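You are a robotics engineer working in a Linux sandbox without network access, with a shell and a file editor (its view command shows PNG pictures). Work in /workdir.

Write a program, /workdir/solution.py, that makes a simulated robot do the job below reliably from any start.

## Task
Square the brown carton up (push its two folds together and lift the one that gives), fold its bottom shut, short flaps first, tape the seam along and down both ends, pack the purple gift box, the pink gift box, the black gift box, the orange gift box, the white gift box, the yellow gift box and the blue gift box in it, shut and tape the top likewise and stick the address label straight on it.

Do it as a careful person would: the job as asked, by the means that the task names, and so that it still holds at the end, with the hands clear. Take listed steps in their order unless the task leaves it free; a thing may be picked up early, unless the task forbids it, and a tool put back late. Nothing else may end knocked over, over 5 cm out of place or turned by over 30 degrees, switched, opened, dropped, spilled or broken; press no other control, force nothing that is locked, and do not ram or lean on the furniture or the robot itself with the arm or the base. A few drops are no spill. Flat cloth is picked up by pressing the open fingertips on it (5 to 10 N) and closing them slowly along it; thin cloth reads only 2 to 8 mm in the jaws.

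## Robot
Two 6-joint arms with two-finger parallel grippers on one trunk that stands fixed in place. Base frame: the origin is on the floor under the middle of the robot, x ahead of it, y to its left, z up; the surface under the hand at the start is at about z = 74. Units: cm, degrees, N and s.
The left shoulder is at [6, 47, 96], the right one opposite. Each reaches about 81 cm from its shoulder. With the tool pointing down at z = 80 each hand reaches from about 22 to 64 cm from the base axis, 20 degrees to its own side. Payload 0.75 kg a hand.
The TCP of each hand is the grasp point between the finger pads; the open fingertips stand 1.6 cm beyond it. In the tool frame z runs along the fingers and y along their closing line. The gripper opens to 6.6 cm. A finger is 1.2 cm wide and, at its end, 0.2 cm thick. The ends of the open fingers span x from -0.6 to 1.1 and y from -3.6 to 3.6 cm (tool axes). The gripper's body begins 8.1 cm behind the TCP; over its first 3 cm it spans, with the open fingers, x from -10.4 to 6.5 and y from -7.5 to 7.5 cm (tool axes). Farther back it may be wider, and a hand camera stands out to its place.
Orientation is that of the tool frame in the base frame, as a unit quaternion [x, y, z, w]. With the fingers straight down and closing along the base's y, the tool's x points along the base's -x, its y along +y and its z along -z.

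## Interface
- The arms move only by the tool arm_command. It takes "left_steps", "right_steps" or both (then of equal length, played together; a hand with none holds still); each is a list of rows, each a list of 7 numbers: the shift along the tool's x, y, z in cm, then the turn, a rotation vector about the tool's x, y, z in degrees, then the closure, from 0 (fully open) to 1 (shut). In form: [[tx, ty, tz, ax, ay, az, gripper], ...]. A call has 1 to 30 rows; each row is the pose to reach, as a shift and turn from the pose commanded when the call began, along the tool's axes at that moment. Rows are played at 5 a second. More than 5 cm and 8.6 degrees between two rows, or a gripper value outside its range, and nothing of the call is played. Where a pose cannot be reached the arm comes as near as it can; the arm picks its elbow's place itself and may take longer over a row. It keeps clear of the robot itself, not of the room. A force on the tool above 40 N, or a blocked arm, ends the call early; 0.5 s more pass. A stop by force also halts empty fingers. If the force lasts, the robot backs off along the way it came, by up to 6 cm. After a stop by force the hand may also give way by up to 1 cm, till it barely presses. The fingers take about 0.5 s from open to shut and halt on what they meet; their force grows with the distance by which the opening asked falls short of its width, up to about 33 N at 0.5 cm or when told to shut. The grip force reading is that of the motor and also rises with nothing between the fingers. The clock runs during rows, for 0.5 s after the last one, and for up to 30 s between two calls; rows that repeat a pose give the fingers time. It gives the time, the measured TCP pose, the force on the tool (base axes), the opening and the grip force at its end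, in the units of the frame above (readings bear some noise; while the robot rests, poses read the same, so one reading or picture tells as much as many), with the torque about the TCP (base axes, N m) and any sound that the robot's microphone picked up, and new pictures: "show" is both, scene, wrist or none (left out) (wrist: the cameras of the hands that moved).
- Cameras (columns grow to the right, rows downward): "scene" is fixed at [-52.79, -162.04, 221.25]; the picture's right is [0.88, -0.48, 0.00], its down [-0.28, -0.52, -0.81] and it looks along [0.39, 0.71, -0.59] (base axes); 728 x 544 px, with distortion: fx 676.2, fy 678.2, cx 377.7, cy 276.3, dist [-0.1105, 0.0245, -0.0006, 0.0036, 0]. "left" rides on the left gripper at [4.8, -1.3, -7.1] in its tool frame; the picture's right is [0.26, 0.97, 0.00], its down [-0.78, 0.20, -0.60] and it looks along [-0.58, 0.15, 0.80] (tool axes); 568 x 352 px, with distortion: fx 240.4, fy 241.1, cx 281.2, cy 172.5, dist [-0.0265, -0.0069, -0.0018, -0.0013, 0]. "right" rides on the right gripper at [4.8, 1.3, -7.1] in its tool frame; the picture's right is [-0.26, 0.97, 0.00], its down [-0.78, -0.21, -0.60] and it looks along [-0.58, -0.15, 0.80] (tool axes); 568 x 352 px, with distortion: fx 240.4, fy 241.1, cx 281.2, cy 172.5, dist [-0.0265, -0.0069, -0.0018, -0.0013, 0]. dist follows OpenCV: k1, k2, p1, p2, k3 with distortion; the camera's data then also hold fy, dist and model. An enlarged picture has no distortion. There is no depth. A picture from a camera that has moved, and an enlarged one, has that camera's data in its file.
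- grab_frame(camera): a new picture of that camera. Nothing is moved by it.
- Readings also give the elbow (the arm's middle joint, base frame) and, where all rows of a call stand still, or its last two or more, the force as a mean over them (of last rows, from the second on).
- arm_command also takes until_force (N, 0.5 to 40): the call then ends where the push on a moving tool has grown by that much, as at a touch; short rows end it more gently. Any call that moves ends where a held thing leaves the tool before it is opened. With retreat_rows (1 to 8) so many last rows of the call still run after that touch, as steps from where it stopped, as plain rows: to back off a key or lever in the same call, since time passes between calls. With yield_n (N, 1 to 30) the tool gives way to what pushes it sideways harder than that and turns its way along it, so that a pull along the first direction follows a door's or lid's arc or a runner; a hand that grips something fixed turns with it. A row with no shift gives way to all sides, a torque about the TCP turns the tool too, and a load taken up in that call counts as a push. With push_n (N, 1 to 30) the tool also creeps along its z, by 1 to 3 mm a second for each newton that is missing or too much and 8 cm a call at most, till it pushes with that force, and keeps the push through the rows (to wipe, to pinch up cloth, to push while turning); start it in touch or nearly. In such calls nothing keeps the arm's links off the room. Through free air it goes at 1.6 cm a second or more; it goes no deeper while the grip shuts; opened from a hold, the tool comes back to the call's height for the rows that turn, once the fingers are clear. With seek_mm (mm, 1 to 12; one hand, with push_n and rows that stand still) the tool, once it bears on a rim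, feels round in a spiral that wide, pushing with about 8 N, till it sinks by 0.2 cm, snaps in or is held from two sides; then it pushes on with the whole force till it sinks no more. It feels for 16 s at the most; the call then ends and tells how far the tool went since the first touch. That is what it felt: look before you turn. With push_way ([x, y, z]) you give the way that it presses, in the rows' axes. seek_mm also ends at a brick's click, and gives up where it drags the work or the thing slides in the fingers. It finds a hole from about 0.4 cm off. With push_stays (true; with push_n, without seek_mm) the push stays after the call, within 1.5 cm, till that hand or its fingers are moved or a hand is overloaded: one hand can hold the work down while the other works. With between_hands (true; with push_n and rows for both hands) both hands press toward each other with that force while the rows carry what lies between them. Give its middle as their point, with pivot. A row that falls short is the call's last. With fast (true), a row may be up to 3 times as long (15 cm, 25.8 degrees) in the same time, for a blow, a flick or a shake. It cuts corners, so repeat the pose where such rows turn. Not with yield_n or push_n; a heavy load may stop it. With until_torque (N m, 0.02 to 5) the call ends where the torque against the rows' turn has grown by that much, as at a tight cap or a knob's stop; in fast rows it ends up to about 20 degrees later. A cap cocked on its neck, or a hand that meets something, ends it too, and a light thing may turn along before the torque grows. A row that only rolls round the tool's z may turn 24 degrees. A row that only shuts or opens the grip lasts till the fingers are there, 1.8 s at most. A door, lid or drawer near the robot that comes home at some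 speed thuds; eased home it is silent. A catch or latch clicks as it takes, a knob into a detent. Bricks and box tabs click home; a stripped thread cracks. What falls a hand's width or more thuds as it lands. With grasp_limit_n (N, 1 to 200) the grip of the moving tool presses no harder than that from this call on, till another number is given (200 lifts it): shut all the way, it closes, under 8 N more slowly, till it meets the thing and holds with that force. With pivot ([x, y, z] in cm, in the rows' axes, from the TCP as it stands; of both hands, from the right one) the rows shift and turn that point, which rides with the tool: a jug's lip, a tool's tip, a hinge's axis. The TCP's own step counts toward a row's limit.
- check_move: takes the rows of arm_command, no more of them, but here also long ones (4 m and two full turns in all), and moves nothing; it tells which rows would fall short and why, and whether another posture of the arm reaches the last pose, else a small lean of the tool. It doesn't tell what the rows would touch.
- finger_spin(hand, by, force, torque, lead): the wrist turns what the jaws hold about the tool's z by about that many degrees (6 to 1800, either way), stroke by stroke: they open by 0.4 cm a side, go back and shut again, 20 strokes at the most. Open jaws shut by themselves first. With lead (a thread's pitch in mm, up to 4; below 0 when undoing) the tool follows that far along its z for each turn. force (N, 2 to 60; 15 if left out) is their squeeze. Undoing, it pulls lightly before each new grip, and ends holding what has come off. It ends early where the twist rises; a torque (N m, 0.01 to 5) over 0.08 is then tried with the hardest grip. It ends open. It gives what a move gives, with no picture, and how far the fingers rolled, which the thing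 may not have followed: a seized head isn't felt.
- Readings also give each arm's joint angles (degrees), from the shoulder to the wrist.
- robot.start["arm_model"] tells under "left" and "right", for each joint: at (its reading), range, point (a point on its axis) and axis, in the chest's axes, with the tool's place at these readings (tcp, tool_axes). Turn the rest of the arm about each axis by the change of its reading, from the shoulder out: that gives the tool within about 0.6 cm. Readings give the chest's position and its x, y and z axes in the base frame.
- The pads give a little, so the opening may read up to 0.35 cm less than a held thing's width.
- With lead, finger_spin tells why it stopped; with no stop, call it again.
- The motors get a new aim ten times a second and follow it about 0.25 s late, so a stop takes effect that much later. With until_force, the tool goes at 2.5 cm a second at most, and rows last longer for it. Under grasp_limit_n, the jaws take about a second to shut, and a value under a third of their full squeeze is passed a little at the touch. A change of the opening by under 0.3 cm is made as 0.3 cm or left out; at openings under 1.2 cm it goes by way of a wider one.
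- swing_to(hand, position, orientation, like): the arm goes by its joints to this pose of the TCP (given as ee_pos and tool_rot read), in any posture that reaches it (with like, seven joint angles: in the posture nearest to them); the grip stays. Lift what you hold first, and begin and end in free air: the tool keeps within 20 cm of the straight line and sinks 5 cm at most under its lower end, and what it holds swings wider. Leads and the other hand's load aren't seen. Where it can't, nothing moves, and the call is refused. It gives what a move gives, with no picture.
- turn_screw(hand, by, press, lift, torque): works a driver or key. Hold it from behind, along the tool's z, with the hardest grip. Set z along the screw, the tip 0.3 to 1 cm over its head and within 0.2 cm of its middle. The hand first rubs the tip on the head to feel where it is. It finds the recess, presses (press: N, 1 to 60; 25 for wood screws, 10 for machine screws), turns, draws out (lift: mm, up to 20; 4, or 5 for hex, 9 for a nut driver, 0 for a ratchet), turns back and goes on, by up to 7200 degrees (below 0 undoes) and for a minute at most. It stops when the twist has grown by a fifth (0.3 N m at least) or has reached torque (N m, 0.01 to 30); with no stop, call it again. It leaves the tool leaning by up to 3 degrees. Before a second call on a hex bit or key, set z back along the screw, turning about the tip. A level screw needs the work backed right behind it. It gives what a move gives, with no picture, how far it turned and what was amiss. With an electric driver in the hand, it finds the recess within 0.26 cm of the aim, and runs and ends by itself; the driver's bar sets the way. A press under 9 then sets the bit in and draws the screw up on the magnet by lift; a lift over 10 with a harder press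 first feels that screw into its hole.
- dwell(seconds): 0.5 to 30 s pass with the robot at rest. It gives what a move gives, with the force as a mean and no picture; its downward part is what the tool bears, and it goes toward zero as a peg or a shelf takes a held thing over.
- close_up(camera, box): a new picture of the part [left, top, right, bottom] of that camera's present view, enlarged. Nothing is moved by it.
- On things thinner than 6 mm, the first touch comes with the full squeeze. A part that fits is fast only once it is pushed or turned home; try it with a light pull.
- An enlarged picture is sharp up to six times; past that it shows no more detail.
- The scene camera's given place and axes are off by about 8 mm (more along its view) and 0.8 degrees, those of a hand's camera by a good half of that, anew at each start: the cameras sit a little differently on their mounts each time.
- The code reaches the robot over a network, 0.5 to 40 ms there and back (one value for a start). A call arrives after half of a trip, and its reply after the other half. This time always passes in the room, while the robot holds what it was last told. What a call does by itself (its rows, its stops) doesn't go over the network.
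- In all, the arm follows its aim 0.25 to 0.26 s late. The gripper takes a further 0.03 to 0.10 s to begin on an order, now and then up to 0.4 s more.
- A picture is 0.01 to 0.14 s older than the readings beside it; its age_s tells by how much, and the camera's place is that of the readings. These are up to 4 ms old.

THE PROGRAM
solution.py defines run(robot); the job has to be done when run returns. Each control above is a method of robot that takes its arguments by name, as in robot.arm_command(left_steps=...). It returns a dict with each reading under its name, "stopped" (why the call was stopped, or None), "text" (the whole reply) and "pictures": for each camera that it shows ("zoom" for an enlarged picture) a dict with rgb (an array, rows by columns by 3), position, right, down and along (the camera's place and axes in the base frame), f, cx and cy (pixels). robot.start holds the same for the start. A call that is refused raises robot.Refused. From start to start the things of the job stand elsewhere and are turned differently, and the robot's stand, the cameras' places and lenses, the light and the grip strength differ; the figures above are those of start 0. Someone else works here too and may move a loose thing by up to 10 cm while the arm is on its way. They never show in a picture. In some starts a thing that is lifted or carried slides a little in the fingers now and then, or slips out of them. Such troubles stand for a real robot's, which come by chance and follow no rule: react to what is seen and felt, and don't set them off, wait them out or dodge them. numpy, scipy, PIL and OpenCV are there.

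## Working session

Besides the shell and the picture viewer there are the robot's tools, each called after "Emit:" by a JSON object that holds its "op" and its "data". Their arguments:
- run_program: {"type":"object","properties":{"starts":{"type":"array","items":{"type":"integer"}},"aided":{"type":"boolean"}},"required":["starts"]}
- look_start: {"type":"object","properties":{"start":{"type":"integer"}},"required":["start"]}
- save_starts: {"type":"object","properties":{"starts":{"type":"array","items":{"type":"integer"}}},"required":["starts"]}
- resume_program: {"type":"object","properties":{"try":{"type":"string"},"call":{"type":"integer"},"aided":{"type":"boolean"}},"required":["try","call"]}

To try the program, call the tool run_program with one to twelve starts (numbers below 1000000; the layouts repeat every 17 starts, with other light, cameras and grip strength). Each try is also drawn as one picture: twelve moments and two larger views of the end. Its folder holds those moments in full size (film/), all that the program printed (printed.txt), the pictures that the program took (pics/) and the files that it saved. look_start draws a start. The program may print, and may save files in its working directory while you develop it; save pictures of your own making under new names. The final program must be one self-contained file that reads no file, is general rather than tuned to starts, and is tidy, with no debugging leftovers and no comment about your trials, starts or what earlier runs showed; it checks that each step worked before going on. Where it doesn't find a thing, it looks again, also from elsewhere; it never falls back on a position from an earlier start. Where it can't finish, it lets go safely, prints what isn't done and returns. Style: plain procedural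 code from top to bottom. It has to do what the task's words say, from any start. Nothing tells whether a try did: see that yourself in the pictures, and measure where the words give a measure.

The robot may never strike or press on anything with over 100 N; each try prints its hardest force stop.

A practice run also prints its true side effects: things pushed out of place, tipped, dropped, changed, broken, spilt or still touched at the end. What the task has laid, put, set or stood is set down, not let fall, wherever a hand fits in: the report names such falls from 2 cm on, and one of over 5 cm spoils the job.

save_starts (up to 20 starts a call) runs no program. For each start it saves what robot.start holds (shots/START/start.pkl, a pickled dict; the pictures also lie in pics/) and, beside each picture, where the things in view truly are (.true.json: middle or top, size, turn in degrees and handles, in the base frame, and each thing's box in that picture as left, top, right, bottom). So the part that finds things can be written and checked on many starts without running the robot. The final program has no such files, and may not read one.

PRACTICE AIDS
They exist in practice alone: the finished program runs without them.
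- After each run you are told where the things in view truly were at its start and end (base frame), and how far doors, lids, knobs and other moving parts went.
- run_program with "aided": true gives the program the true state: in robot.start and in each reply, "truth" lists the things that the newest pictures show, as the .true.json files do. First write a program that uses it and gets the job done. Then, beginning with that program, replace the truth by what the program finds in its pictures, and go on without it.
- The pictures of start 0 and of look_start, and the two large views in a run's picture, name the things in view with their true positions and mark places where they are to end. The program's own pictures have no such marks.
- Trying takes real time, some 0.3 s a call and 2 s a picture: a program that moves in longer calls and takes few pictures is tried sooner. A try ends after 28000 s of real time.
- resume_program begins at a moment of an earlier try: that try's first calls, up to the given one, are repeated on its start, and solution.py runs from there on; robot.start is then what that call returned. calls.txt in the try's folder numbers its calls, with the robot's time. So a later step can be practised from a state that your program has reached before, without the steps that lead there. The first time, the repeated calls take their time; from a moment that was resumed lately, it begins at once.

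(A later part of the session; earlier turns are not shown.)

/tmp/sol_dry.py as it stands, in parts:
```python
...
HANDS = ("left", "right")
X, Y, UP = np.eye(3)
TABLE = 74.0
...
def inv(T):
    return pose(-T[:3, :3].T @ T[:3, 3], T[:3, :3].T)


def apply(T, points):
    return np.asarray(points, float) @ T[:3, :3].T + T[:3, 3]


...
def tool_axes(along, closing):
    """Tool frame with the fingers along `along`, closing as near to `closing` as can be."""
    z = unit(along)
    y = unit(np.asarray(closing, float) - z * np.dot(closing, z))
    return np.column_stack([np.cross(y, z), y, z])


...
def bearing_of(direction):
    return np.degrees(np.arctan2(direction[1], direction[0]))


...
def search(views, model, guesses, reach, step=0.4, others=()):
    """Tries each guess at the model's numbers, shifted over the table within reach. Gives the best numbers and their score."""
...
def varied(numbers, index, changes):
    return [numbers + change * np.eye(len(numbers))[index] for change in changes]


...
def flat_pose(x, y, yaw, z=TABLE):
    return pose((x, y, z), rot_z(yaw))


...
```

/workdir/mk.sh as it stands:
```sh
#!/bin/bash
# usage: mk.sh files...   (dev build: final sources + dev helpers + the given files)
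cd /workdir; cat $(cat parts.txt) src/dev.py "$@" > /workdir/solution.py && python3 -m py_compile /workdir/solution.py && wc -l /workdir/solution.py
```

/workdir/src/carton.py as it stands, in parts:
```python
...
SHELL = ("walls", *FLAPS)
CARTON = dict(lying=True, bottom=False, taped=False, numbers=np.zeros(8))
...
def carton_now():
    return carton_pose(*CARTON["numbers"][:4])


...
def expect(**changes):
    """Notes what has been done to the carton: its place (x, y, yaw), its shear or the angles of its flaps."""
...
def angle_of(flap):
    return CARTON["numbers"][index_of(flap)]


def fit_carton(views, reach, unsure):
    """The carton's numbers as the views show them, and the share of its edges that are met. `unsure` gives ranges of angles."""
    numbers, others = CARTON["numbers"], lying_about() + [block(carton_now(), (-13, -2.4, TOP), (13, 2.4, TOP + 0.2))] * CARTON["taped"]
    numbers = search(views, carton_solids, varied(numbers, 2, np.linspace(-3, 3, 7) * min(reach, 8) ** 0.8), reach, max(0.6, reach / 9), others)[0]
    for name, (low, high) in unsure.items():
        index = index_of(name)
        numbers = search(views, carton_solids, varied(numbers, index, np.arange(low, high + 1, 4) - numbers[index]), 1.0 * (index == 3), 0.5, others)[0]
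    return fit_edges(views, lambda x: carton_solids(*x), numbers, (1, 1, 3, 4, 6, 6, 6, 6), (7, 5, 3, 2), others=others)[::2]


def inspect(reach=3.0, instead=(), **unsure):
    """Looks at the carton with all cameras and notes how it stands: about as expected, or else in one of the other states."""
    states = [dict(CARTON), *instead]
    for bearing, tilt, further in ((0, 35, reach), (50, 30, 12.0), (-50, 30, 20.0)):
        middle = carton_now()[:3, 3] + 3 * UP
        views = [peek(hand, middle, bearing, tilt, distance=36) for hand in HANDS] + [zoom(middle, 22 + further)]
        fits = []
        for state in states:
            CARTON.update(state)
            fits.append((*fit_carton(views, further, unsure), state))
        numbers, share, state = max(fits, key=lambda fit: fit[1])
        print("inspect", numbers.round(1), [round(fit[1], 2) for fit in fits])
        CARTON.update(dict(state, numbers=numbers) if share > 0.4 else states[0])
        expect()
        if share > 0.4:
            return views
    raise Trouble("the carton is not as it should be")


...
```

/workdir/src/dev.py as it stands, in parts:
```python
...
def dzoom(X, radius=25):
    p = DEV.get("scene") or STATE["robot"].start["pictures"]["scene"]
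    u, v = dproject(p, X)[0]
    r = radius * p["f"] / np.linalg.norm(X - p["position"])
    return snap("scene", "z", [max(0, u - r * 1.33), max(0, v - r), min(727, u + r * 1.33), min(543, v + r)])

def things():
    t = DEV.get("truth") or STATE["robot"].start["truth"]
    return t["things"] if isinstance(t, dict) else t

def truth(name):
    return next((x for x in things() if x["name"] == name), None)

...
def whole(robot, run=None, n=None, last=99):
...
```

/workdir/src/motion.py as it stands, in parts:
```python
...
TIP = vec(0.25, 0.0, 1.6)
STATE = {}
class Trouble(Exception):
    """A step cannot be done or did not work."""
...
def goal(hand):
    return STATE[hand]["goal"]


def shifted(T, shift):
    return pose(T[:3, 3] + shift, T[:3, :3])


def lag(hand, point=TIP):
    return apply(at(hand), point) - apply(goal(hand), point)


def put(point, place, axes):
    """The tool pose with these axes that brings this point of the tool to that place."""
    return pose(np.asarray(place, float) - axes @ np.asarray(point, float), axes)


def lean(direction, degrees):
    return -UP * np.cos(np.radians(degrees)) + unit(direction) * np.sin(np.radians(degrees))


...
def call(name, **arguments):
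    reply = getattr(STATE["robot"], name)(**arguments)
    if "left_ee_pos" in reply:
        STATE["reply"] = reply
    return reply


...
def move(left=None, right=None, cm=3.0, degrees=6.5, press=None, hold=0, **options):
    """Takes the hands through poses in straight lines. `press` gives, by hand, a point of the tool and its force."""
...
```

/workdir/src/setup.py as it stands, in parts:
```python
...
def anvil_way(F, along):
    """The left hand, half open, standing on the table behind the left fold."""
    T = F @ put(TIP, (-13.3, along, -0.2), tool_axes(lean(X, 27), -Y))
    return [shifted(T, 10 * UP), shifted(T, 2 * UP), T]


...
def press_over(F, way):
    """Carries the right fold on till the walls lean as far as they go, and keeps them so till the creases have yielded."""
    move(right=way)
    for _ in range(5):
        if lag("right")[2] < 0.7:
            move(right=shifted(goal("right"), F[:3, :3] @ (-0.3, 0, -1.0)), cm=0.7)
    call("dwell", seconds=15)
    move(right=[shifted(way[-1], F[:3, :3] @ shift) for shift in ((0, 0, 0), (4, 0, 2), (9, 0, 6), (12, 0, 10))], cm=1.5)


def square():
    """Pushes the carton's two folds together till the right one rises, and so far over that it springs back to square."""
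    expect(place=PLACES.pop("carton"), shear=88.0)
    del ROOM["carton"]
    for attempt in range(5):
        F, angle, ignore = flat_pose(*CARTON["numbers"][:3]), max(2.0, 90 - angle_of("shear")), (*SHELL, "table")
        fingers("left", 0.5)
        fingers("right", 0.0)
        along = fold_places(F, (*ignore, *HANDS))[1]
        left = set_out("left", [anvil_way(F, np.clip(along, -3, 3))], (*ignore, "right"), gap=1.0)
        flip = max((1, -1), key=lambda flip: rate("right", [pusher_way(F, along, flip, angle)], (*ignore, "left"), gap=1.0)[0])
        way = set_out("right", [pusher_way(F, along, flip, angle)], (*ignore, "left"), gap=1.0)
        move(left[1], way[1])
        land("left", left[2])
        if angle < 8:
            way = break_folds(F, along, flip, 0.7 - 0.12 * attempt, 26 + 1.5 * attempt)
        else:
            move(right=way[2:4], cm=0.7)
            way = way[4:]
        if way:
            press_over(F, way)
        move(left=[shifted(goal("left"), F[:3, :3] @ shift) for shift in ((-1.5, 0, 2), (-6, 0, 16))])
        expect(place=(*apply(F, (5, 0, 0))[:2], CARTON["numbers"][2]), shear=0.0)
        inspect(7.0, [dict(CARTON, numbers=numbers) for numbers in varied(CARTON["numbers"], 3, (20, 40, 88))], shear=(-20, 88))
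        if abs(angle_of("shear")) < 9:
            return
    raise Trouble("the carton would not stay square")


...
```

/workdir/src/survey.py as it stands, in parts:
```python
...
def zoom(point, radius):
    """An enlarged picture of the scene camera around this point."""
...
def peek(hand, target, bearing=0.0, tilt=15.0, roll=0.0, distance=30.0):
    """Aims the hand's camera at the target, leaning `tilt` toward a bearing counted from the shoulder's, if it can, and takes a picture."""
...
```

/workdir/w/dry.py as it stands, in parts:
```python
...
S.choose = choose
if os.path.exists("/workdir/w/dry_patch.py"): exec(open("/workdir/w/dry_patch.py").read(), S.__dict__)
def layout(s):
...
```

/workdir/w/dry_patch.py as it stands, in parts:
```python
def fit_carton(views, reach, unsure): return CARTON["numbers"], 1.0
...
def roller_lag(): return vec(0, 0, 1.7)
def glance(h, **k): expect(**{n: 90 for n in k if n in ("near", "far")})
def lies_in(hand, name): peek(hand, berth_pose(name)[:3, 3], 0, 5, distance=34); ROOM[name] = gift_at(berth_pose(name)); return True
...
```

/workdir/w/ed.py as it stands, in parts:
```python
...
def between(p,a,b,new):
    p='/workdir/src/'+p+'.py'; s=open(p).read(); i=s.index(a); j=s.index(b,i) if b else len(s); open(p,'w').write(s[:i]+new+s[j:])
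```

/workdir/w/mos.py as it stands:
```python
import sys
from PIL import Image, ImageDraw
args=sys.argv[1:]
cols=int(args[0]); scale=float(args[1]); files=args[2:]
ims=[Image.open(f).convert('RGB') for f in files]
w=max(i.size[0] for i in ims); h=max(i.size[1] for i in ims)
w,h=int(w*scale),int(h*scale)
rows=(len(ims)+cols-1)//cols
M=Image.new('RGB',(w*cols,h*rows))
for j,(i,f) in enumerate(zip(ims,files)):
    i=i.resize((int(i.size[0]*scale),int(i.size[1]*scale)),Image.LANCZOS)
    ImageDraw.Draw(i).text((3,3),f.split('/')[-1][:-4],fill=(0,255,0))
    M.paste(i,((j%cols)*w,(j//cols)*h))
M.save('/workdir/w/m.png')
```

```bash
cd /workdir; python3 - <<'EOF'
import sys; sys.path.insert(0,'/workdir/w'); from ed import *
sub('carton','''    numbers = search(views, carton_solids, varied(numbers, 2, np.linspace(-3, 3, 7) * min(reach, 8) ** 0.8), reach, max(0.6, reach / 9), others)[0]
''','''    turns = np.linspace(-3, 3, 7) * reach ** 0.8 if reach < 10 else np.linspace(-42, 42, 15)
    numbers = search(views, carton_solids, varied(numbers, 2, turns), reach, max(0.6, reach / 9), others)[0]
''')
between('carton','    states = [dict(CARTON), *instead]','def glance(','''    states, fits = [dict(CARTON), *instead], []
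    for bearing, tilt, further in ((0, 35, reach), (50, 30, 12.0), (-50, 30, 20.0)):
        middle = carton_now()[:3, 3] + 3 * UP
        views = [peek(hand, middle, bearing, tilt, distance=36) for hand in HANDS] + [zoom(middle, 22 + further)]
        for state in states:
            CARTON.update(state)
            fits.append((*fit_carton(views, further, unsure), state))
        numbers, share, state = max(fits, key=lambda fit: fit[1])
        print("inspect", numbers.round(1), [round(fit[1], 2) for fit in fits])
        CARTON.update(dict(state, numbers=numbers) if share > 0.38 else states[0])
        expect()
        if share > 0.5:
            break
    if share <= 0.38:
        raise Trouble("the carton is not as it should be")
    return views


''')
sub('setup','T = F @ put(TIP, (-13.3, along, -0.2), tool_axes(lean(X, 27), -Y))','T = F @ put(TIP, (-13.3, along - 0.6, -0.2), tool_axes(lean(X, 27), -Y))')
sub('setup','''    for _ in range(5):
        if lag("right")[2] < 0.7:
            move(right=shifted(goal("right"), F[:3, :3] @ (-0.3, 0, -1.0)), cm=0.7)
''','''    for _ in range(12):
        if lag("right")[2] < 1.5 and np.linalg.norm(STATE["reply"]["right_wrist_force"]) < 21:
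            move(right=shifted(goal("right"), F[:3, :3] @ (-0.1, 0, -0.55)), cm=0.6)
''')
sub('setup','F, angle, ignore = flat_pose(*CARTON["numbers"][:3]), max(2.0, 90 - angle_of("shear")), (*SHELL, "table")','F, angle, ignore = flat_pose(*CARTON["numbers"][:3]), max(2.0, 90 - angle_of("shear")), (*SHELL, "table")')
sub('setup','        if abs(angle_of("shear")) < 9:\n','        if angle_of("shear") < 9:\n')
EOF
cat > w/e69.py <<'EOF'

def tell(tag, F):
    dzoom(apply(F, (0, 0, 8)), 24)
    c = truth("brown carton"); walls = [x for x in things() if x["name"].endswith("wall")]
    w = [(x["name"].split()[2], round(x["now"])) for x in walls if "now" in x][:1]
    print(tag, "C", c and (apply(inv(F), c["centre"]).round(1), round(c["yaw"] - bearing_of(F[:3, 0])), c.get("tilt")), w, "lagR", (lag("right") @ F[:3, :3]).round(1), "F", np.round(np.array(STATE["reply"]["right_wrist_force"]) @ F[:3, :3]), "z %.1f" % (goal("right")[2, 3] - TABLE))

def press_over(F, way):
    move(right=way); tell("arc", F)
    for _ in range(12):
        if lag("right")[2] < 1.5 and np.linalg.norm(STATE["reply"]["right_wrist_force"]) < 21:
            move(right=shifted(goal("right"), F[:3, :3] @ (-0.1, 0, -0.55)), cm=0.6)
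    tell("down", F)
    call("dwell", seconds=15)
    move(right=[shifted(way[-1], F[:3, :3] @ shift) for shift in ((0, 0, 0), (4, 0, 2), (9, 0, 6), (12, 0, 10))], cm=1.5)

def trial(robot):
    whole(robot, last=2)
EOF
./mk.sh w/e69.py
cat > sq.sh <<'EOF'
#!/bin/bash
for d in /workdir/runs/$(printf %03d $1)_start*; do echo "--- $(basename $d)"; grep -v '^ *$' $d/printed.txt | sed -n '/== 0/,$p' | grep -v -e 'changed by as much' -e '^==' -e 'ALL DONE' | sed 's/np.float64//g; s/array//g; s/(the readings.*//; s/[()]//g; s/  */ /g' | cut -c1-170; done
EOF
chmod +x sq.sh
```

```text
2641 /workdir/solution.py
```

```bash
cd /workdir; cat src/tape.py src/label.py
```

```text
# ---------------------------------------------------------------- taping

GRIP, NOSE, GUN_WEIGHT = vec(-7.5, -1.72, 0.0), vec(15.3, 0.0, -2.9), 4.5
HANGING = vec(0.8, 1.2, 0.0, 0.0)


def gun_in_tool(droop, x=0.25, z=1.4, roll=0.0, pitch=0.0):
    """The tape gun in the tool's frame: at a droop of 90 degrees it hangs along the fingers."""
    return pose((x, 0, z), rot_y(droop + 180) @ from_rotvec((roll, 0, pitch))) @ pose(-GRIP)


def gun_grip(raised, K):
    """The tool's pose on the tape gun at its home, raised about its nose."""
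    return gun_pose(*GUN["home"]) @ pose(NOSE, rot_y(raised)) @ pose(-NOSE) @ inv(K)


def holds_gun():
    return 1.6 < opening("right") < 3.4


def carry_gun(numbers):
    K = gun_in_tool(*numbers)
    balls = np.array([(x, -1.72, 0, 2.2) for x in (-14, -11, -4)] + [(*ROLLER, 2.8), (10.5, -3.5, 0, 2.8)]
                     + [(*(ROLL + 3 * heading(60 * k)), 3.0) for k in range(6)])
    GUN["seat"] = numbers
    STATE["right"].update(held=np.column_stack([apply(K, balls[:, :3]), balls[:, 3]]), load=(apply(K, (2, 0, 0)), 0.6 * GUN_WEIGHT * UP))


def held_gun():
    """Tells if the tape gun is in the right hand, and notes how it sits there where the cameras show that clearly."""
    if not holds_gun():
        return False
    STATE["right"]["held"] = np.zeros((0, 4))
    T, best = at("right"), (0.3, GUN["seat"])
    views = [look("left"), zoom(apply(T @ gun_in_tool(*GUN["seat"]), ROLL), 22)]
    for change in (0, -8, 8, -17, 17):
        numbers, errors, share = fit_edges(views, lambda x: gun_solids(T @ gun_in_tool(*x)), (GUN["seat"][0] + change, *HANGING),
                                           (8, 0.3, 0.3, 1, 1), (16, 10, 6, 4, 3, 2), others=blocks_but(["gun"]))
        print("gun", numbers.round(1), round(errors[0], 1), round(share, 2)) if change == 0 or (errors[0] < 1.0 and share - abs(change) / 100 > best[0]) else None
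        if errors[0] < 1.0:
            best = max(best, (share - abs(change) / 100, numbers), key=lambda item: item[0])
    carry_gun(best[1])
    return True


def lifting_way(slope, droop):
    """The way down to the tape gun's handle, up with it, and over to where it will hang straight down at this droop."""
    G = gun_pose(*PLACES["gun"])
    T = G @ inv(gun_in_tool(slope if G[2, 2] > 0 else 180 - slope))
    high, hanging = T[:3, 3] + 22.8 * UP + G[:3, 0] * (8, 8, 0), tool_axes(np.cross(G[:3, 1], UP), G[:3, 1] * (1, 1, 0))
    return from_above(T, 8) + [pose(high, T[:3, :3]), pose(high, hanging @ gun_in_tool(droop)[:3, :3].T)]


def gun_at_home():
    place = PLACES["gun"]
    return len(place) == 3 and np.hypot(*(place - GUN["home"])[:2]) < 3.5 and abs(wrap(place[2] - GUN["home"][2])) < 20


def lift_gun(droop):
    """Takes the tape gun by its handle, and lets it swing round in the fingers to this droop. Tells if it hangs there."""
    fingers("right", 0.0)
    slopes, at_home = (20, 10, 0, 35, -15, 50), gun_at_home()
    merit, number, way, q = rate("right", [lifting_way(slope, droop) for slope in slopes], ["gun"], reach=25, gap=0.8)
    if merit < -1.0:
        raise Trouble("the tape gun is out of reach")
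    travel("right", q)
    if len(PLACES["gun"]) == 3 and not still_there("right", "gun", [look("right"), zoom(vec(*PLACES["gun"][:2], TABLE), 20)]):
        GUN["home"] = PLACES["gun"] if at_home and len(PLACES["gun"]) == 3 else GUN["home"]
        return False
    way = lifting_way(slopes[number], droop)
    move(right=[shifted(way[1], 3 * UP), way[1]], cm=1.5)
    fingers("right", 1.0, 5, grasp_limit_n=200)
    STATE["right"]["halted"], GUN["seat"] = way[1], vec(droop + 4, *HANGING)
    del ROOM["gun"], PLACES["gun"]
    if holds_gun() and move(right=way[2:], cm=2.0):
        fingers("right", 1.0, 8, grasp_limit_n=10)
        fingers("right", 1.0, 6, grasp_limit_n=200)
        if held_gun():
            return True
    put_gun_back()
    return False


def put_gun_back():
    """Stands the tape gun on its nose and lays it down, letting it swing back in the fingers. If it is lost, it is looked for."""
    if held_gun():
        seat, lying = GUN["seat"], lambda slope: vec(slope, *GUN["seat"][1:3], 0, 0)
        ways = [[gun_grip(raised * t, gun_in_tool(*(t * seat + (1 - t) * lying(slope)))) for t in np.linspace(1, 0, 8)]
                for raised in (70, 60) for slope in (20, 5, 35)]
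        STATE["right"]["held"] = np.zeros((0, 4))
        way, q = choose("right", [[shifted(way[0], 5 * UP)] + way for way in ways], gap=0.8)
        carry_gun(seat)
        travel("right", q)
        if holds_gun() and move(right=way[1], cm=1.5):
            STATE["right"]["load"] = None
            move(right=way[2:], cm=1.5)
    kept = holds_gun()
    let_go("right", 0.0, 8.0 * (at("right")[2, 3] < TABLE + 22))
    note("gun", GUN["home"] if kept else vec(*STATE["right"]["halted"][:2, 3], 0))
    find_again("right", "gun", [look("right"), zoom(vec(*PLACES["gun"][:2], TABLE), 22)], fallen=not kept)


def rolling_over_ways(G, fall):
    """The open hand comes down on the handle of the tape gun that stands on its roll, and rolls it over in this direction."""
    foot, ways = vec(*(apply(G, ROLL) + 2.5 * fall)[:2], TABLE), []
    for angle, x, slope, flip in [(a, x, s, f) for a in (70, 55, 42) for x in (1, 3.5, -3) for s in (0, 20, -20, 40, -40) for f in (1, -1)]:
        T = put((0.25, 0, 0.4), apply(G, HANDLE + x * X), tool_axes(turn(G[:3, 2], slope) @ tool_axes(G[:3, 2], -UP)[:, 1], flip * G[:3, 2]))
        way = [pose(foot + 0.3 * t * UP, turn(np.cross(UP, fall), t * angle)) @ pose(-foot) @ T for t in np.linspace(0, 1, 5)]
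        ways.append([T @ pose((0, 0, -8))] + way + [way[-1] @ pose((0, 0, -7))])
    return ways


def lay_gun_over():
    """Lays the tape gun over where it stands on its roll: onto its side plate, unless there is only room on the other side."""
    G, options = gun_pose(*PLACES["gun"]), []
    fingers("right", 0.0)
    for side in (1, -1):
        fall = -side * unit(G[:3, 2] * (1, 1, 0))
        landing = np.array([(*(apply(G, point) + 8.3 * fall)[:2], TABLE + 3, radius) for point, radius in ((ROLL, 5.0), (HANDLE, 3.0), (ROLLER, 2.0))])
        merit, _, way, q = rate("right", rolling_over_ways(G, fall), ["gun"], reach=8, gap=0.5)
        options.append((min(merit, 0.3) + min(ruler(blocks_but(("gun", "table")))(landing).min(), 0) / 8 + 0.1 * side, way, q))
    merit, way, q = max(options, key=lambda option: option[0])
    if merit < -2:
        raise Trouble("the tape gun is out of reach")
    travel("right", q)
    move(right=way[1], cm=1.5)
    fingers("right", 1.0, 5, grasp_limit_n=200)
    move(right=way[2:-1], cm=1.0, degrees=4)
    fingers("right", 0.0)
    move(right=goal("right") @ pose((0, 0, -7)), cm=0.7)
    find_again("right", "gun", [], fallen=True)


def bring_gun_home():
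    """Sees to it that the tape gun lies on its side plate, where it belongs."""
    for attempt in range(6):
        if gun_at_home() or attempt > 2 and len(PLACES["gun"]) == 3:
            return
        if abs(gun_pose(*PLACES["gun"])[2, 2]) < 0.6:
            lay_gun_over()
        elif lift_gun(86):
            put_gun_back()
    raise Trouble("could not lay the tape gun back in its place")


def take_gun():
    for attempt in range(5):
        bring_gun_home()
        if lift_gun(139):
            return
    raise Trouble("could not pick up the tape gun")


def rolling(x, z, slope, y=0.0):
    """The tool's pose that has the roller's axis at this place of the carton, z counted from its top, with the handle ahead."""
    axes = np.column_stack([rot_y(-slope) @ -X, rot_y(-slope) @ UP, Y])
    return carton_now() @ put(ROLLER, (x, y, TOP + z), axes) @ inv(gun_in_tool(*GUN["seat"]))


def roll(*places):
    move(right=[rolling(*place) for place in places], cm=0.7, degrees=4)


def backing_ways():
    """The open left hand stands against the left end wall."""
    ways = []
    for slope, flip in [(slope, flip) for slope in (35, 25, 45, 15) for flip in (1, -1)]:
        T = carton_now() @ put(TIP, (-HALF[0] - 0.4, 0, TOP - 3), tool_axes(lean(X, slope), flip * Y))
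        ways.append([shifted(T, 6 * UP - 2.5 * inward("lefthand")), shifted(T, -1.5 * inward("lefthand")), T])
    return ways


def roller_lag():
    return carton_now()[:3, :3].T @ lag("right", apply(gun_in_tool(*GUN["seat"]), ROLLER))


def sits_well():
    """Looks how the tape gun sits in the fingers now, and tells if it can be worked so."""
    return held_gun() and 128 < GUN["seat"][0] < 160


def tape_left_end():
    stroke = [rolling(-16, -4.8, 88), rolling(-9.3, -4.8, 88), rolling(-9, 0, 78), rolling(12, 0, 78)]
    set_out("right", [[rolling(x, z, 88)] + stroke for x, z in ((-17.5, -1), (-17, -3), (-16, -4.5))], (*SHELL, "left"))
    if not sits_well():
        return False
    roll((-16, -4.8, 88), (-14, -4.8, 88), (-9.3, -4.8, 88), (-9.3, -0.5, 88), (-12.5, 1, 86), (-12.5, 3, 82))
    return sits_well()


def tape_top(first, last):
    """Sets the roller on the seam and runs it along in short runs. Tells if it was felt to bear on the top all the way."""
    landing, depth = np.clip(first, -9.5, 9.5), -0.6
    roll((landing, 3, 78), (landing, depth, 78, -0.9))
    for x in (first, *np.arange(first + 3, last, 5), last):
        if roller_lag()[2] < 0.5 or abs(roller_lag()[0]) > 2.5:
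            move(right=shifted(goal("right"), 5 * UP))
            return False
        depth = np.clip(depth + roller_lag()[2] - 1.7, -1.8, 0.4)
        roll((x - roller_lag()[0], depth, 78, -0.9))
    return True


def tape_holds():
    """Eases both hands off the flaps and looks whether the tape keeps them down; if not, the left hand presses them down again."""
    holding = goal("left")
    move(shifted(at("left"), 2.5 * UP), shifted(goal("right"), 4 * UP))
    glance(look("left"), near=(58, 90), far=(58, 90))
    holds = min(angle_of("near"), angle_of("far")) > 76
    expect(near=90, far=90)
    if not holds:
        move(left=holding, cm=1.0)
    return holds


def tape_right_end():
    backing = set_out("left", backing_ways(), SHELL)
    move(left=backing[1:], cm=1.0)
    set_out("right", [[rolling(16.5, -0.7, 25)]], gap=1.0)
    if sits_well():
        roll((15, -0.7, 25), (10, -0.7, 25), (10, -5.5, 25), (16, -5.5, 25))
    move(backing[1::-1], [rolling(20, -5, 35), rolling(25, -3, 70)], cm=1.5)


def tape_seam():
    """Runs the tape up the left end, along the seam and down the right end. The left hand lets go once the tape holds the flaps."""
    for attempt in range(4):
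        take_gun()
        if tape_left_end():
            glance(look("left"))
            if tape_top(-11.3, -9) and (attempt == 3 or tape_holds()):
                break
        put_gun_back()
    else:
        raise Trouble("could not set the tape on the seam")
    move(left=shifted(goal("left"), 3 * UP - 12 * inward("far") - 3 * inward("lefthand")))
    STATE["left"]["busy"] = False
    if tape_top(-9, 11.5):
        roll((12, 4, 78))
        CARTON["taped"] = True
        glance(look("left"))
        tape_right_end()
    put_gun_back()
    bring_gun_home()


def tape_shows(view, spot_, along):
    """How much more orange the seam is at this spot than the board beside it."""
    C, tints = carton_now(), []
    for across in ((-1.5, -0.8, 0.8, 1.5), (-5.5, -4.5, 4.5, 5.5)):
        points = apply(C, [spot_ + y * Y + step * along for y in across for step in (-0.5, 0.5)])
        tints.append(tints_at(view, points[~hidden(points, view["eye"][:3, 3], [block(C, -HALF, HALF)])])[0])
    return (np.median(tints[0], 0) - np.median(tints[1], 0)) @ (1, -0.5, 0) if min(map(len, tints)) > 3 else 0.0


def is_taped():
    """Looks whether the tape lies all along the seam and down both ends."""
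    spots = [(vec(x, 0, TOP + 0.1), X) for x in np.linspace(-10.5, 10.5, 8)]
    spots += [(vec(x, 0, TOP - z), UP) for x in (-HALF[0] - 0.3, HALF[0] + 0.3) for z in (1.3, 3.6)]
    views = inspect()
    for hand, x, bearing, tilt in (("left", -12, 0, 50), ("right", 12, -60, 45), ("left", 0, 70, 35), ("right", 0, 50, 40), ("right", 12, -80, 55)):
        shows = [max(tape_shows(view, *item) for view in views) for item in spots]
        print("tape", np.round(shows, 2))
        if min(shows) > 0.12:
            return True
        views.append(peek(hand, apply(carton_now(), (x, 0, 3)), bearing, tilt, distance=27))
    return all(max(tape_shows(view, *item) for view in views) > 0.12 for item in spots)


def tape_shut():
    """Tapes the seam that the left hand holds shut, and again while any of the tape is missing."""
    for attempt in range(3):
        tape_seam()
        if is_taped():
            return
        for hand in HANDS:
            fingers(hand, 1.0)
        fold_long_flaps()
    raise Trouble("the tape would not stick all along")


# ---------------------------------------------------------------- the label

# Its frame: at the end that the feeder offers, with x along it.
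LABEL, NIP, LABEL_Y = vec(11.4, 7.6), 1.5, 3.7


def label_solids(L, bends):
    """The label in thirds, each bent down from the one before."""
    solids = []
    for bend in bends:
        L = L @ pose((0, 0, 0), rot_y(bend))
        solids.append(block(L, (0, -LABEL[1] / 2, 0), (LABEL[0] / 3, LABEL[1] / 2, 0.02)))
        L = L @ pose((LABEL[0] / 3, 0, 0))
    return solids


def label_grip(pitch, slant, flip):
    return put(TIP, (NIP, 0, 0), tool_axes(rot_z(slant) @ lean(X, 90 - pitch), flip * UP))


def peeling_way(G):
    L = flat_pose(*PLACES["feeder"]) @ pose((0, -8.3, 7.5), rot_z(90))
    back = shifted(L @ G, -4 * unit((L @ G)[:3, 2] * (1, 1, 0)))
    return [shifted(back, 5 * UP), back, L @ G, L @ pose((-6, 0, 1)) @ G, L @ pose((-10.5, 0, 4)) @ G, L @ pose((-9, 0, 12)) @ G]


def laying_way(G):
    """The label's far end lands first, and the fingers come down on an arc about it."""
    reach = LABEL[0] - NIP
    places = [vec(LABEL[0] / 2 - NIP - reach * np.cos(angle), LABEL_Y, TOP + reach * np.sin(angle)) for angle in np.radians((42, 32, 24, 16, 9, 5))]
    return [carton_now() @ pose(place) @ G for place in [places[0] + 3 * UP] + places]


def held_label(style):
    """The left tool's pose on the label as the cameras show it, or None if the hand holds none."""
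    L = at("left") @ inv(label_grip(0, *style[1:]))
    slid = lambda x: pose((x[0], x[1], 0), rot_z(x[2]))
    model = lambda x: label_solids(L @ slid(x) @ pose(x[5] * UP, rot_x(x[6])), (x[3], x[4], x[4] / 2))
    middle, views = apply(L, (5.7, 0, -1)), []
    for bearing, tilt in ((0, 25), (-40, 35), (40, 45)):
        views += [peek("right", middle, bearing, tilt, distance=24), zoom(middle, 14)]
        fits = [fit_edges(views, model, (0, 0, yaw, 0, 12, 0, 0), (0.7, 0.7, 6, 3, 8, 0.4, 3), (16, 10, 6, 4, 3, 2)) for yaw in (0, -10, 10)]
        numbers, _, share = max(fits, key=lambda fit: fit[2])
        print("label", numbers.round(1), round(share, 2))
        if share > 0.35:
            return inv(slid(numbers[:3] * (1, 1, abs(numbers[2]) > 3))) @ label_grip(*style)
    return None


def take_label():
    """Peels the label off the feeder and brings it over the carton. Gives the left tool's pose on it."""
    styles = [(pitch, slant, flip) for slant in (0, -20, 20, -35, 35) for pitch in (22, 30, 40) for flip in (1, -1)]
    for attempt in range(5):
        fingers("left", 0.6)
        stand_aside("right", carton_now()[None, :3, 3])
        fitting = [style for style in styles if rate("left", [laying_way(label_grip(*style))], SHELL)[0] > 0.3] or styles
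        merit, number, _, q = rate("left", [peeling_way(label_grip(*style)) for style in fitting], ["feeder"], reach=8, gap=1.0)
        if merit < -0.3:
            break
        G = label_grip(*fitting[number])
        travel("left", q)
        if not still_there("left", "feeder", [look("left"), zoom(vec(*PLACES["feeder"][:2], TABLE + 6), 14)]):
            continue
        move(left=peeling_way(G)[1])
        move(left=peeling_way(G)[2], cm=1.0)
        fingers("left", 1.0, 5, grasp_limit_n=200)
        move(left=peeling_way(G)[3:], cm=1.2)
        STATE["left"]["held"] = np.array([(*apply(inv(G), (x, y, -0.55 * x)), 2.0) for x in (4, 9) for y in (-2.5, 2.5)])
        travel("left", choose("left", [laying_way(G)], SHELL)[1])
        G = held_label(fitting[number])
        STATE["left"]["held"] = np.zeros((0, 4))
        if G is not None:
            return G
    raise Trouble("could not peel the label off")


def dab(axes, x, y, depth=0.8):
    """The way of the shut right hand onto a place of the label."""
    return [carton_now() @ put(TIP, (x, LABEL_Y + y, TOP + z), axes) for z in (3, 1, -depth)]


def press_label(axes, places):
    for x, y in places:
        way = dab(axes, x, y)
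        move(right=way[:2])
        move(right=way[2], cm=0.7, hold=2)
        move(right=way[0])


def label_lies():
    """Looks whether the label lies flat and straight on the carton's top."""
    views = inspect()
    C = carton_now() @ pose((0, LABEL_Y, TOP + 0.05), rot_z(180))
    model = lambda x: label_solids(C @ pose((x[0], x[1], 0), rot_z(x[2])) @ pose((-LABEL[0] / 2, 0, 0)), (0, 0, -x[3]))
    views.append(peek("left", C[:3, 3], 40, 45, distance=22))
    fits = [fit_edges(views, model, (x, y, 0, 0), (1, 1, 5, 10), (12, 8, 5, 3, 2)) for x in (0, -1.5, 1.5) for y in (0, -1.5, 1.5)]
    numbers, _, share = max(fits, key=lambda fit: fit[2])
    print("lies", numbers.round(1), round(share, 2))
    return share > 0.35 and abs(numbers[2]) < 10 and numbers[3] < 11


def stick_label():
    """Lays the label on the far half of the top, has the right hand keep it there while the left lets go, and presses it on."""
    G = take_label()
    move(left=laying_way(G), cm=0.7)
    fingers("right", 1.0)
    options = [tool_axes(lean(unit(Y - 0.4 * X), slope), flip * X) for slope in (25, 35, 45) for flip in (1, -1)]
    ways = [[shifted(dab(axes, 3.8, 0)[0], 3 * UP)] + dab(axes, 3.8, 2.6) + dab(axes, 0, 0) for axes in options]
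    axes = carton_now()[:3, :3].T @ set_out("right", ways, SHELL)[0][:3, :3]
    press_label(axes, [(3.8, 0)])
    move(right=dab(axes, 0, 0), cm=0.8)
    fingers("left", 0.85)
    move(left=[shifted(goal("left"), rise * UP - back * inward("lefthand")) for back, rise in ((3.5, 0.7), (12, 9))], cm=1.0)
    move(right=dab(axes, 0, 0)[0])
    for attempt in range(2):
        press_label(axes, [(x, y) for x in (-3.8, 0, 3.8) for y in (0, -2.6, 2.6)])
        move(right=shifted(goal("right"), 6 * UP))
        if label_lies():
            return
        set_out("right", [dab(axes, 0, 0)[:1]])
    raise Trouble("the label does not lie flat and straight")
```

```bash
cd /workdir; sed -n 1,125p src/gifts.py; grep -n "def find_fallen_gun" -A32 src/survey.py; tail -22 runs/113_start114/calls.txt | cut -c1-200
```

```text
# ---------------------------------------------------------------- gift boxes

GIFT_SQUEEZE = 16
SLOPES = (0, -15, 15, -30, 30, -42, 42, -52)


def lying_about(but=()):
    """The solids of the things on the table, which may hide something."""
    return solids_at({name: place for name, place in PLACES.items() if name not in but}) + stand_solids()


def look_around(hand, point, reach, style):
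    """Further views of a place: by this hand, and by the scene camera with the arms out of its way, as far as they are free."""
    views = [peek(hand, point, *style, distance=33)]
    if in_carton(point, reach - 3):
        views += [peek(hand, carton_now()[:3, 3], style[0] + bearing, tilt, distance=36) for bearing, tilt in ((0, 3), (70, 18), (-70, 18))]
    for arm in HANDS:
        if reach > 15 and not STATE[arm]["busy"]:
            views.append(peek(arm, point, -style[0], 20, distance=40))
            stand_aside(arm, point + disc(12, 6))
    return views + [zoom(point, reach + 5)]


def gifts_near(views, name, reach, carton, fallen):
    """The places of the loose gift boxes around where this one was. After a fall it may lie on its side, or in the carton."""
    was, lies = PLACES[name][:2], {tuple(PLACES[name][3:])}
    loose = [gift for gift in GIFTS if gift in PLACES and np.hypot(*(PLACES[gift][:2] - was)) < reach + 3]
    lies |= {tuple(PLACES[gift][3:]) for gift in loose} | ({(), (1,)} if fallen else set())
    if fallen and in_carton(was, reach):
        lies |= {(tipped, 4 * BOARD + layer * GIFT[2]) for tipped in (0, 1) for layer in range(3)}
    packed = [gift for gift in GIFTS if gift not in PLACES and max(map(len, lies)) > 1]
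    found = find_gifts(views, loose + packed, lying_about(but=loose) + carton, was, reach, sorted(lies))
    return {gift: found[gift] for gift in loose if gift in found}


def find_again(hand, name, views, fallen=False):
    """Finds a thing where it was or near there; failing that it looks from elsewhere. Tells how far it has moved."""
    was, carton = PLACES[name][:2], sum((ROOM.get(part, []) for part in SHELL), [])
    for reach, style in ((2.0, None), (13, None), (15, (0, 10, 0)), (20, (70, 30, 60)), (70, (-70, 30, -60)))[2 * fallen:]:
        if style:
            views = views + look_around(hand, vec(*was, TABLE + 2), reach, style)
        if name in GIFTS:
            found = gifts_near(views, name, reach, carton, fallen or reach > 15)
        elif name == "gun" and (fallen or reach > 15):
            found = {name: find_fallen_gun(views, lying_about(but=[name]) + carton) if reach > 15 else None}
        else:
            found = {name: find(views, name, lying_about(but=[name]) + carton, was, reach)}
        if found.get(name) is not None:
            for thing, place in found.items():
                note(thing, place)
            return np.hypot(*(PLACES[name][:2] - was))
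    raise Trouble("the %s is not to be found" % title(name))


def still_there(hand, name, views):
    """Looks once more at a thing that the hand is poised over, and tells if it has stayed within 2 cm of its place."""
    poised = STATE[hand]["q"]
    if find_again(hand, name, views) > 2.0:
        return False
    if STATE[hand]["q"] is not poised:
        travel(hand, poised)
    return True


def title(name):
    return name + " gift box" if name in GIFTS else dict(gun="tape gun", feeder="label feeder").get(name, name)


def gift_grip(slope, quarter, twist=0.0):
    """The tool's pose on a gift box, in the box's frame; the hand leans by `slope` to the side of its camera."""
    return put((0.25, 0, 0.8), (0, 0, GIFT[2] - 1.2), rot_z(90 * quarter + twist) @ rot_y(180 + slope))


def from_above(T, height):
    return [shifted(T, height * UP), T]


def grasp_ways(name, slope, twist=0):
    """The ways to a gift box, along the fingers, and up. A grip that is askew by `twist` turns the box on by as much before it rises."""
    x, y, yaw, *lie = PLACES[name]
    ways, depth = [], 8.0 * in_carton((x, y))
    for quarter, turned in [(quarter, turned) for quarter in range(4) for turned in (0, 180)[:1 + any(lie[:1])]]:
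        T, last = (gift_pose(x, y, yaw + turned + more, *lie) @ gift_grip(slope, quarter, twist) for more in (0, twist))
        ways.append([shifted(T, UP - (6 + depth) * T[:3, 2]), shifted(T, 0.5 * UP - 2.5 * T[:3, 2]), T, last, shifted(last, 7 * UP - depth * T[:3, 2])])
    return ways


def held_gift(hand, expected):
    """The pose of the gift box in the tool's frame, as the hand's camera shows it; None if the hand holds none."""
    if not 3.2 < opening(hand) < 5.6:
        return None
    T, view = at(hand), look(hand)
    held = lambda x: pose((x[0], 0, x[1])) @ expected @ pose((0, 0, 0), turn(expected[1, :3], x[2]))
    numbers, _, share = fit_edges([view], lambda x: gift_at(T @ held(x)), (0, 0, 0), (0.6, 0.5, 6), (20, 12, 7, 4, 3))
    return held(numbers) if share > 0.25 else expected


def close_on(hand, name, slope, twist=0):
    """Shuts the hand on a gift box, and gives its way; None if the box has been moved or is in the fingers' way."""
    fingers(hand, 0.0)
    set_out(hand, grasp_ways(name, slope, twist), [name], gap=0.8)
    if not still_there(hand, name, [look(hand)]):
        return None
    way = min(grasp_ways(name, slope, twist), key=lambda way: np.linalg.norm(rotvec(goal(hand)[:3, :3].T @ way[0][:3, :3])))
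    if move(**{hand: way[:3]}, cm=1.5) and lag(hand)[2] < 0.9:
        fingers(hand, 1.0, 5, grasp_limit_n=GIFT_SQUEEZE)
        return way
    move(**{hand: way[0]})
    find_again(hand, name, [], fallen=True)
    return None


def take_gift(hand, name, slope):
    """Picks the gift box up, and gives its pose in the tool's frame; None if it does not sit squarely in the fingers."""
    way = close_on(hand, name, slope)
    if way is None:
        return None
    if 3.2 < opening(hand) < 5.15:
        move(**{hand: way[4]})
        K = held_gift(hand, inv(gift_grip(slope, 0)))
        if K is not None:
            STATE[hand]["held"] = np.array([(*apply(K, (x, y, z)), 1.2) for x in (-1.5, 1.5) for y in (-1.5, 1.5) for z in (1.1, 2.7)])
            STATE[hand]["gift"] = name, K
253:def find_fallen_gun(views, others):
254-    """The place of the tape gun, however it has come to lie, or None."""
255-    maps, fits = [gun_colours(view) for view in views], []
256-    cells = (PLAN[::5, ::5].reshape(-1, 1, 3) + np.arange(TABLE + 1, TABLE + 25, 1.25)[:, None] * UP).reshape(-1, 3)
257-    handles = cells[np.argsort(-colour_scores(views, maps, cells[:, None], [0]))[:300]]
258-    for lie in ((0, 0), (0, 180), (3, 90), (50, -90), (-20, -90)):
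259-        for G, score in gun_by_colour(views, maps, handles, lie):
260-            for _ in range(2):
261-                numbers, _, share = fit_edges(views, lambda x: gun_solids(G @ nudge(x)), np.zeros(6), (1, 1, 1, 15, 6, 6), (12, 7, 4, 2), others=others)
262-                G = G @ nudge(numbers)
263-            fits.append((share, score, G))
264-    share, score, G = max(fits, key=lambda fit: fit[0] + 3 * fit[1])
265-    place = vec(*G[:2, 3], *Rotation.from_matrix(G[:3, :3]).as_euler("ZYX", degrees=True), G[2, 3] - TABLE - 2.9)
266-    print("fallen", place.round(1), " ".join("%.2f/%.2f" % fit[:2] for fit in sorted(fits, key=lambda fit: -fit[0] - 3 * fit[1])[:4]))
267-    return None if share < 0.5 or score < 0.1 else place[:3] if (np.abs(place[3:]) < (6, 10, 1.2)).all() else place
268-
269-
270-def find_things(views):
271-    """Notes the places of the things that show, the large ones first, since they hide the others."""
272-    rough = search(views, easel_solids, varied(vec(68, -4, 0), 2, range(-24, 25, 4)), 16, 1.5)[0]
273-    rough = search(views, easel_solids, varied(rough, 2, range(-3, 4)), 2, 0.5)[0]
274-    PLACES.clear()
275-    PLACES["easel"] = fit_edges(views, lambda x: easel_solids(*x), rough, (1, 1, 3))[0]
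276-    for name in ("feeder", "gun", "carton"):
277-        others = solids_at(PLACES) + stand_solids()
278-        PLACES.update(find_gifts(views, GIFTS, others) if name == "carton" else {})
279-        place = find(views, name, others)
280-        PLACES.update({} if place is None else {name: place})
281-
282-
283-def solids_at(places):
284-    return [solid for name, place in places.items() for solid in MODELS[name](*place)]
285-
576 981.5 s grab_frame
577 983.3 s swing_to
578 983.4 s grab_frame
579 986.1 s arm_command
580 987.7 s swing_to
581 990.7 s swing_to
582 991.9 s swing_to
583 991.9 s grab_frame
584 992.1 s close_up
585 993.4 s arm_command
586 994.8 s arm_command
587 996.5 s arm_command
588 998.8 s arm_command
589 999.6 s swing_to
590 1000.3 s swing_to
591 1007.2 s grab_frame
592 1008.8 s arm_command
593 1009.9 s arm_command
594 1011.8 s swing_to
595 1013.0 s arm_command
596 1013.7 s arm_command
597 1014.4 s swing_to
```

```bash
cd /workdir; tail -8 runs/113_start114/printed.txt | cut -c1-300 | grep -v '^ *$'; ls runs/113_start114 | grep -E "5[6-9][0-9]"; python3 w/mos.py 2 1.0 $(ls runs/113_start114/*5[89][0-9].png | tail -4)
```

```text
tape [0.55 0.55 0.55 0.56 0.56 0.56 0.55 0.56 0.31 0.   0.36 0.  ]
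tape [0.55 0.55 0.55 0.56 0.56 0.56 0.55 0.56 0.49 0.4  0.36 0.  ]
tape [0.55 0.55 0.55 0.56 0.56 0.56 0.55 0.56 0.49 0.4  0.51 0.49]
== 10 tape_shut t=983 CHECKPOINT 578
stopped: stopped in row 7 (left hand): the held thing left the tool; the commanded pose is now the measured one
TROUBLE 590 the left arm has no free way ['whole', 'stick_label', 'take_label', 'travel', 'route']
CHECKPOINT 590
ck578.pkl
ck590.pkl
l560.pkl
l560.png
l571.pkl
l571.png
l576.pkl
l576.png
l583.pkl
l583.png
r568.pkl
r568.png
r573.pkl
r573.png
r578.pkl
r578.png
s591.pkl
s591.png
z561.pkl
z561.png
z569.pkl
z569.png
z574.pkl
z574.png
z584.pkl
z584.png
```

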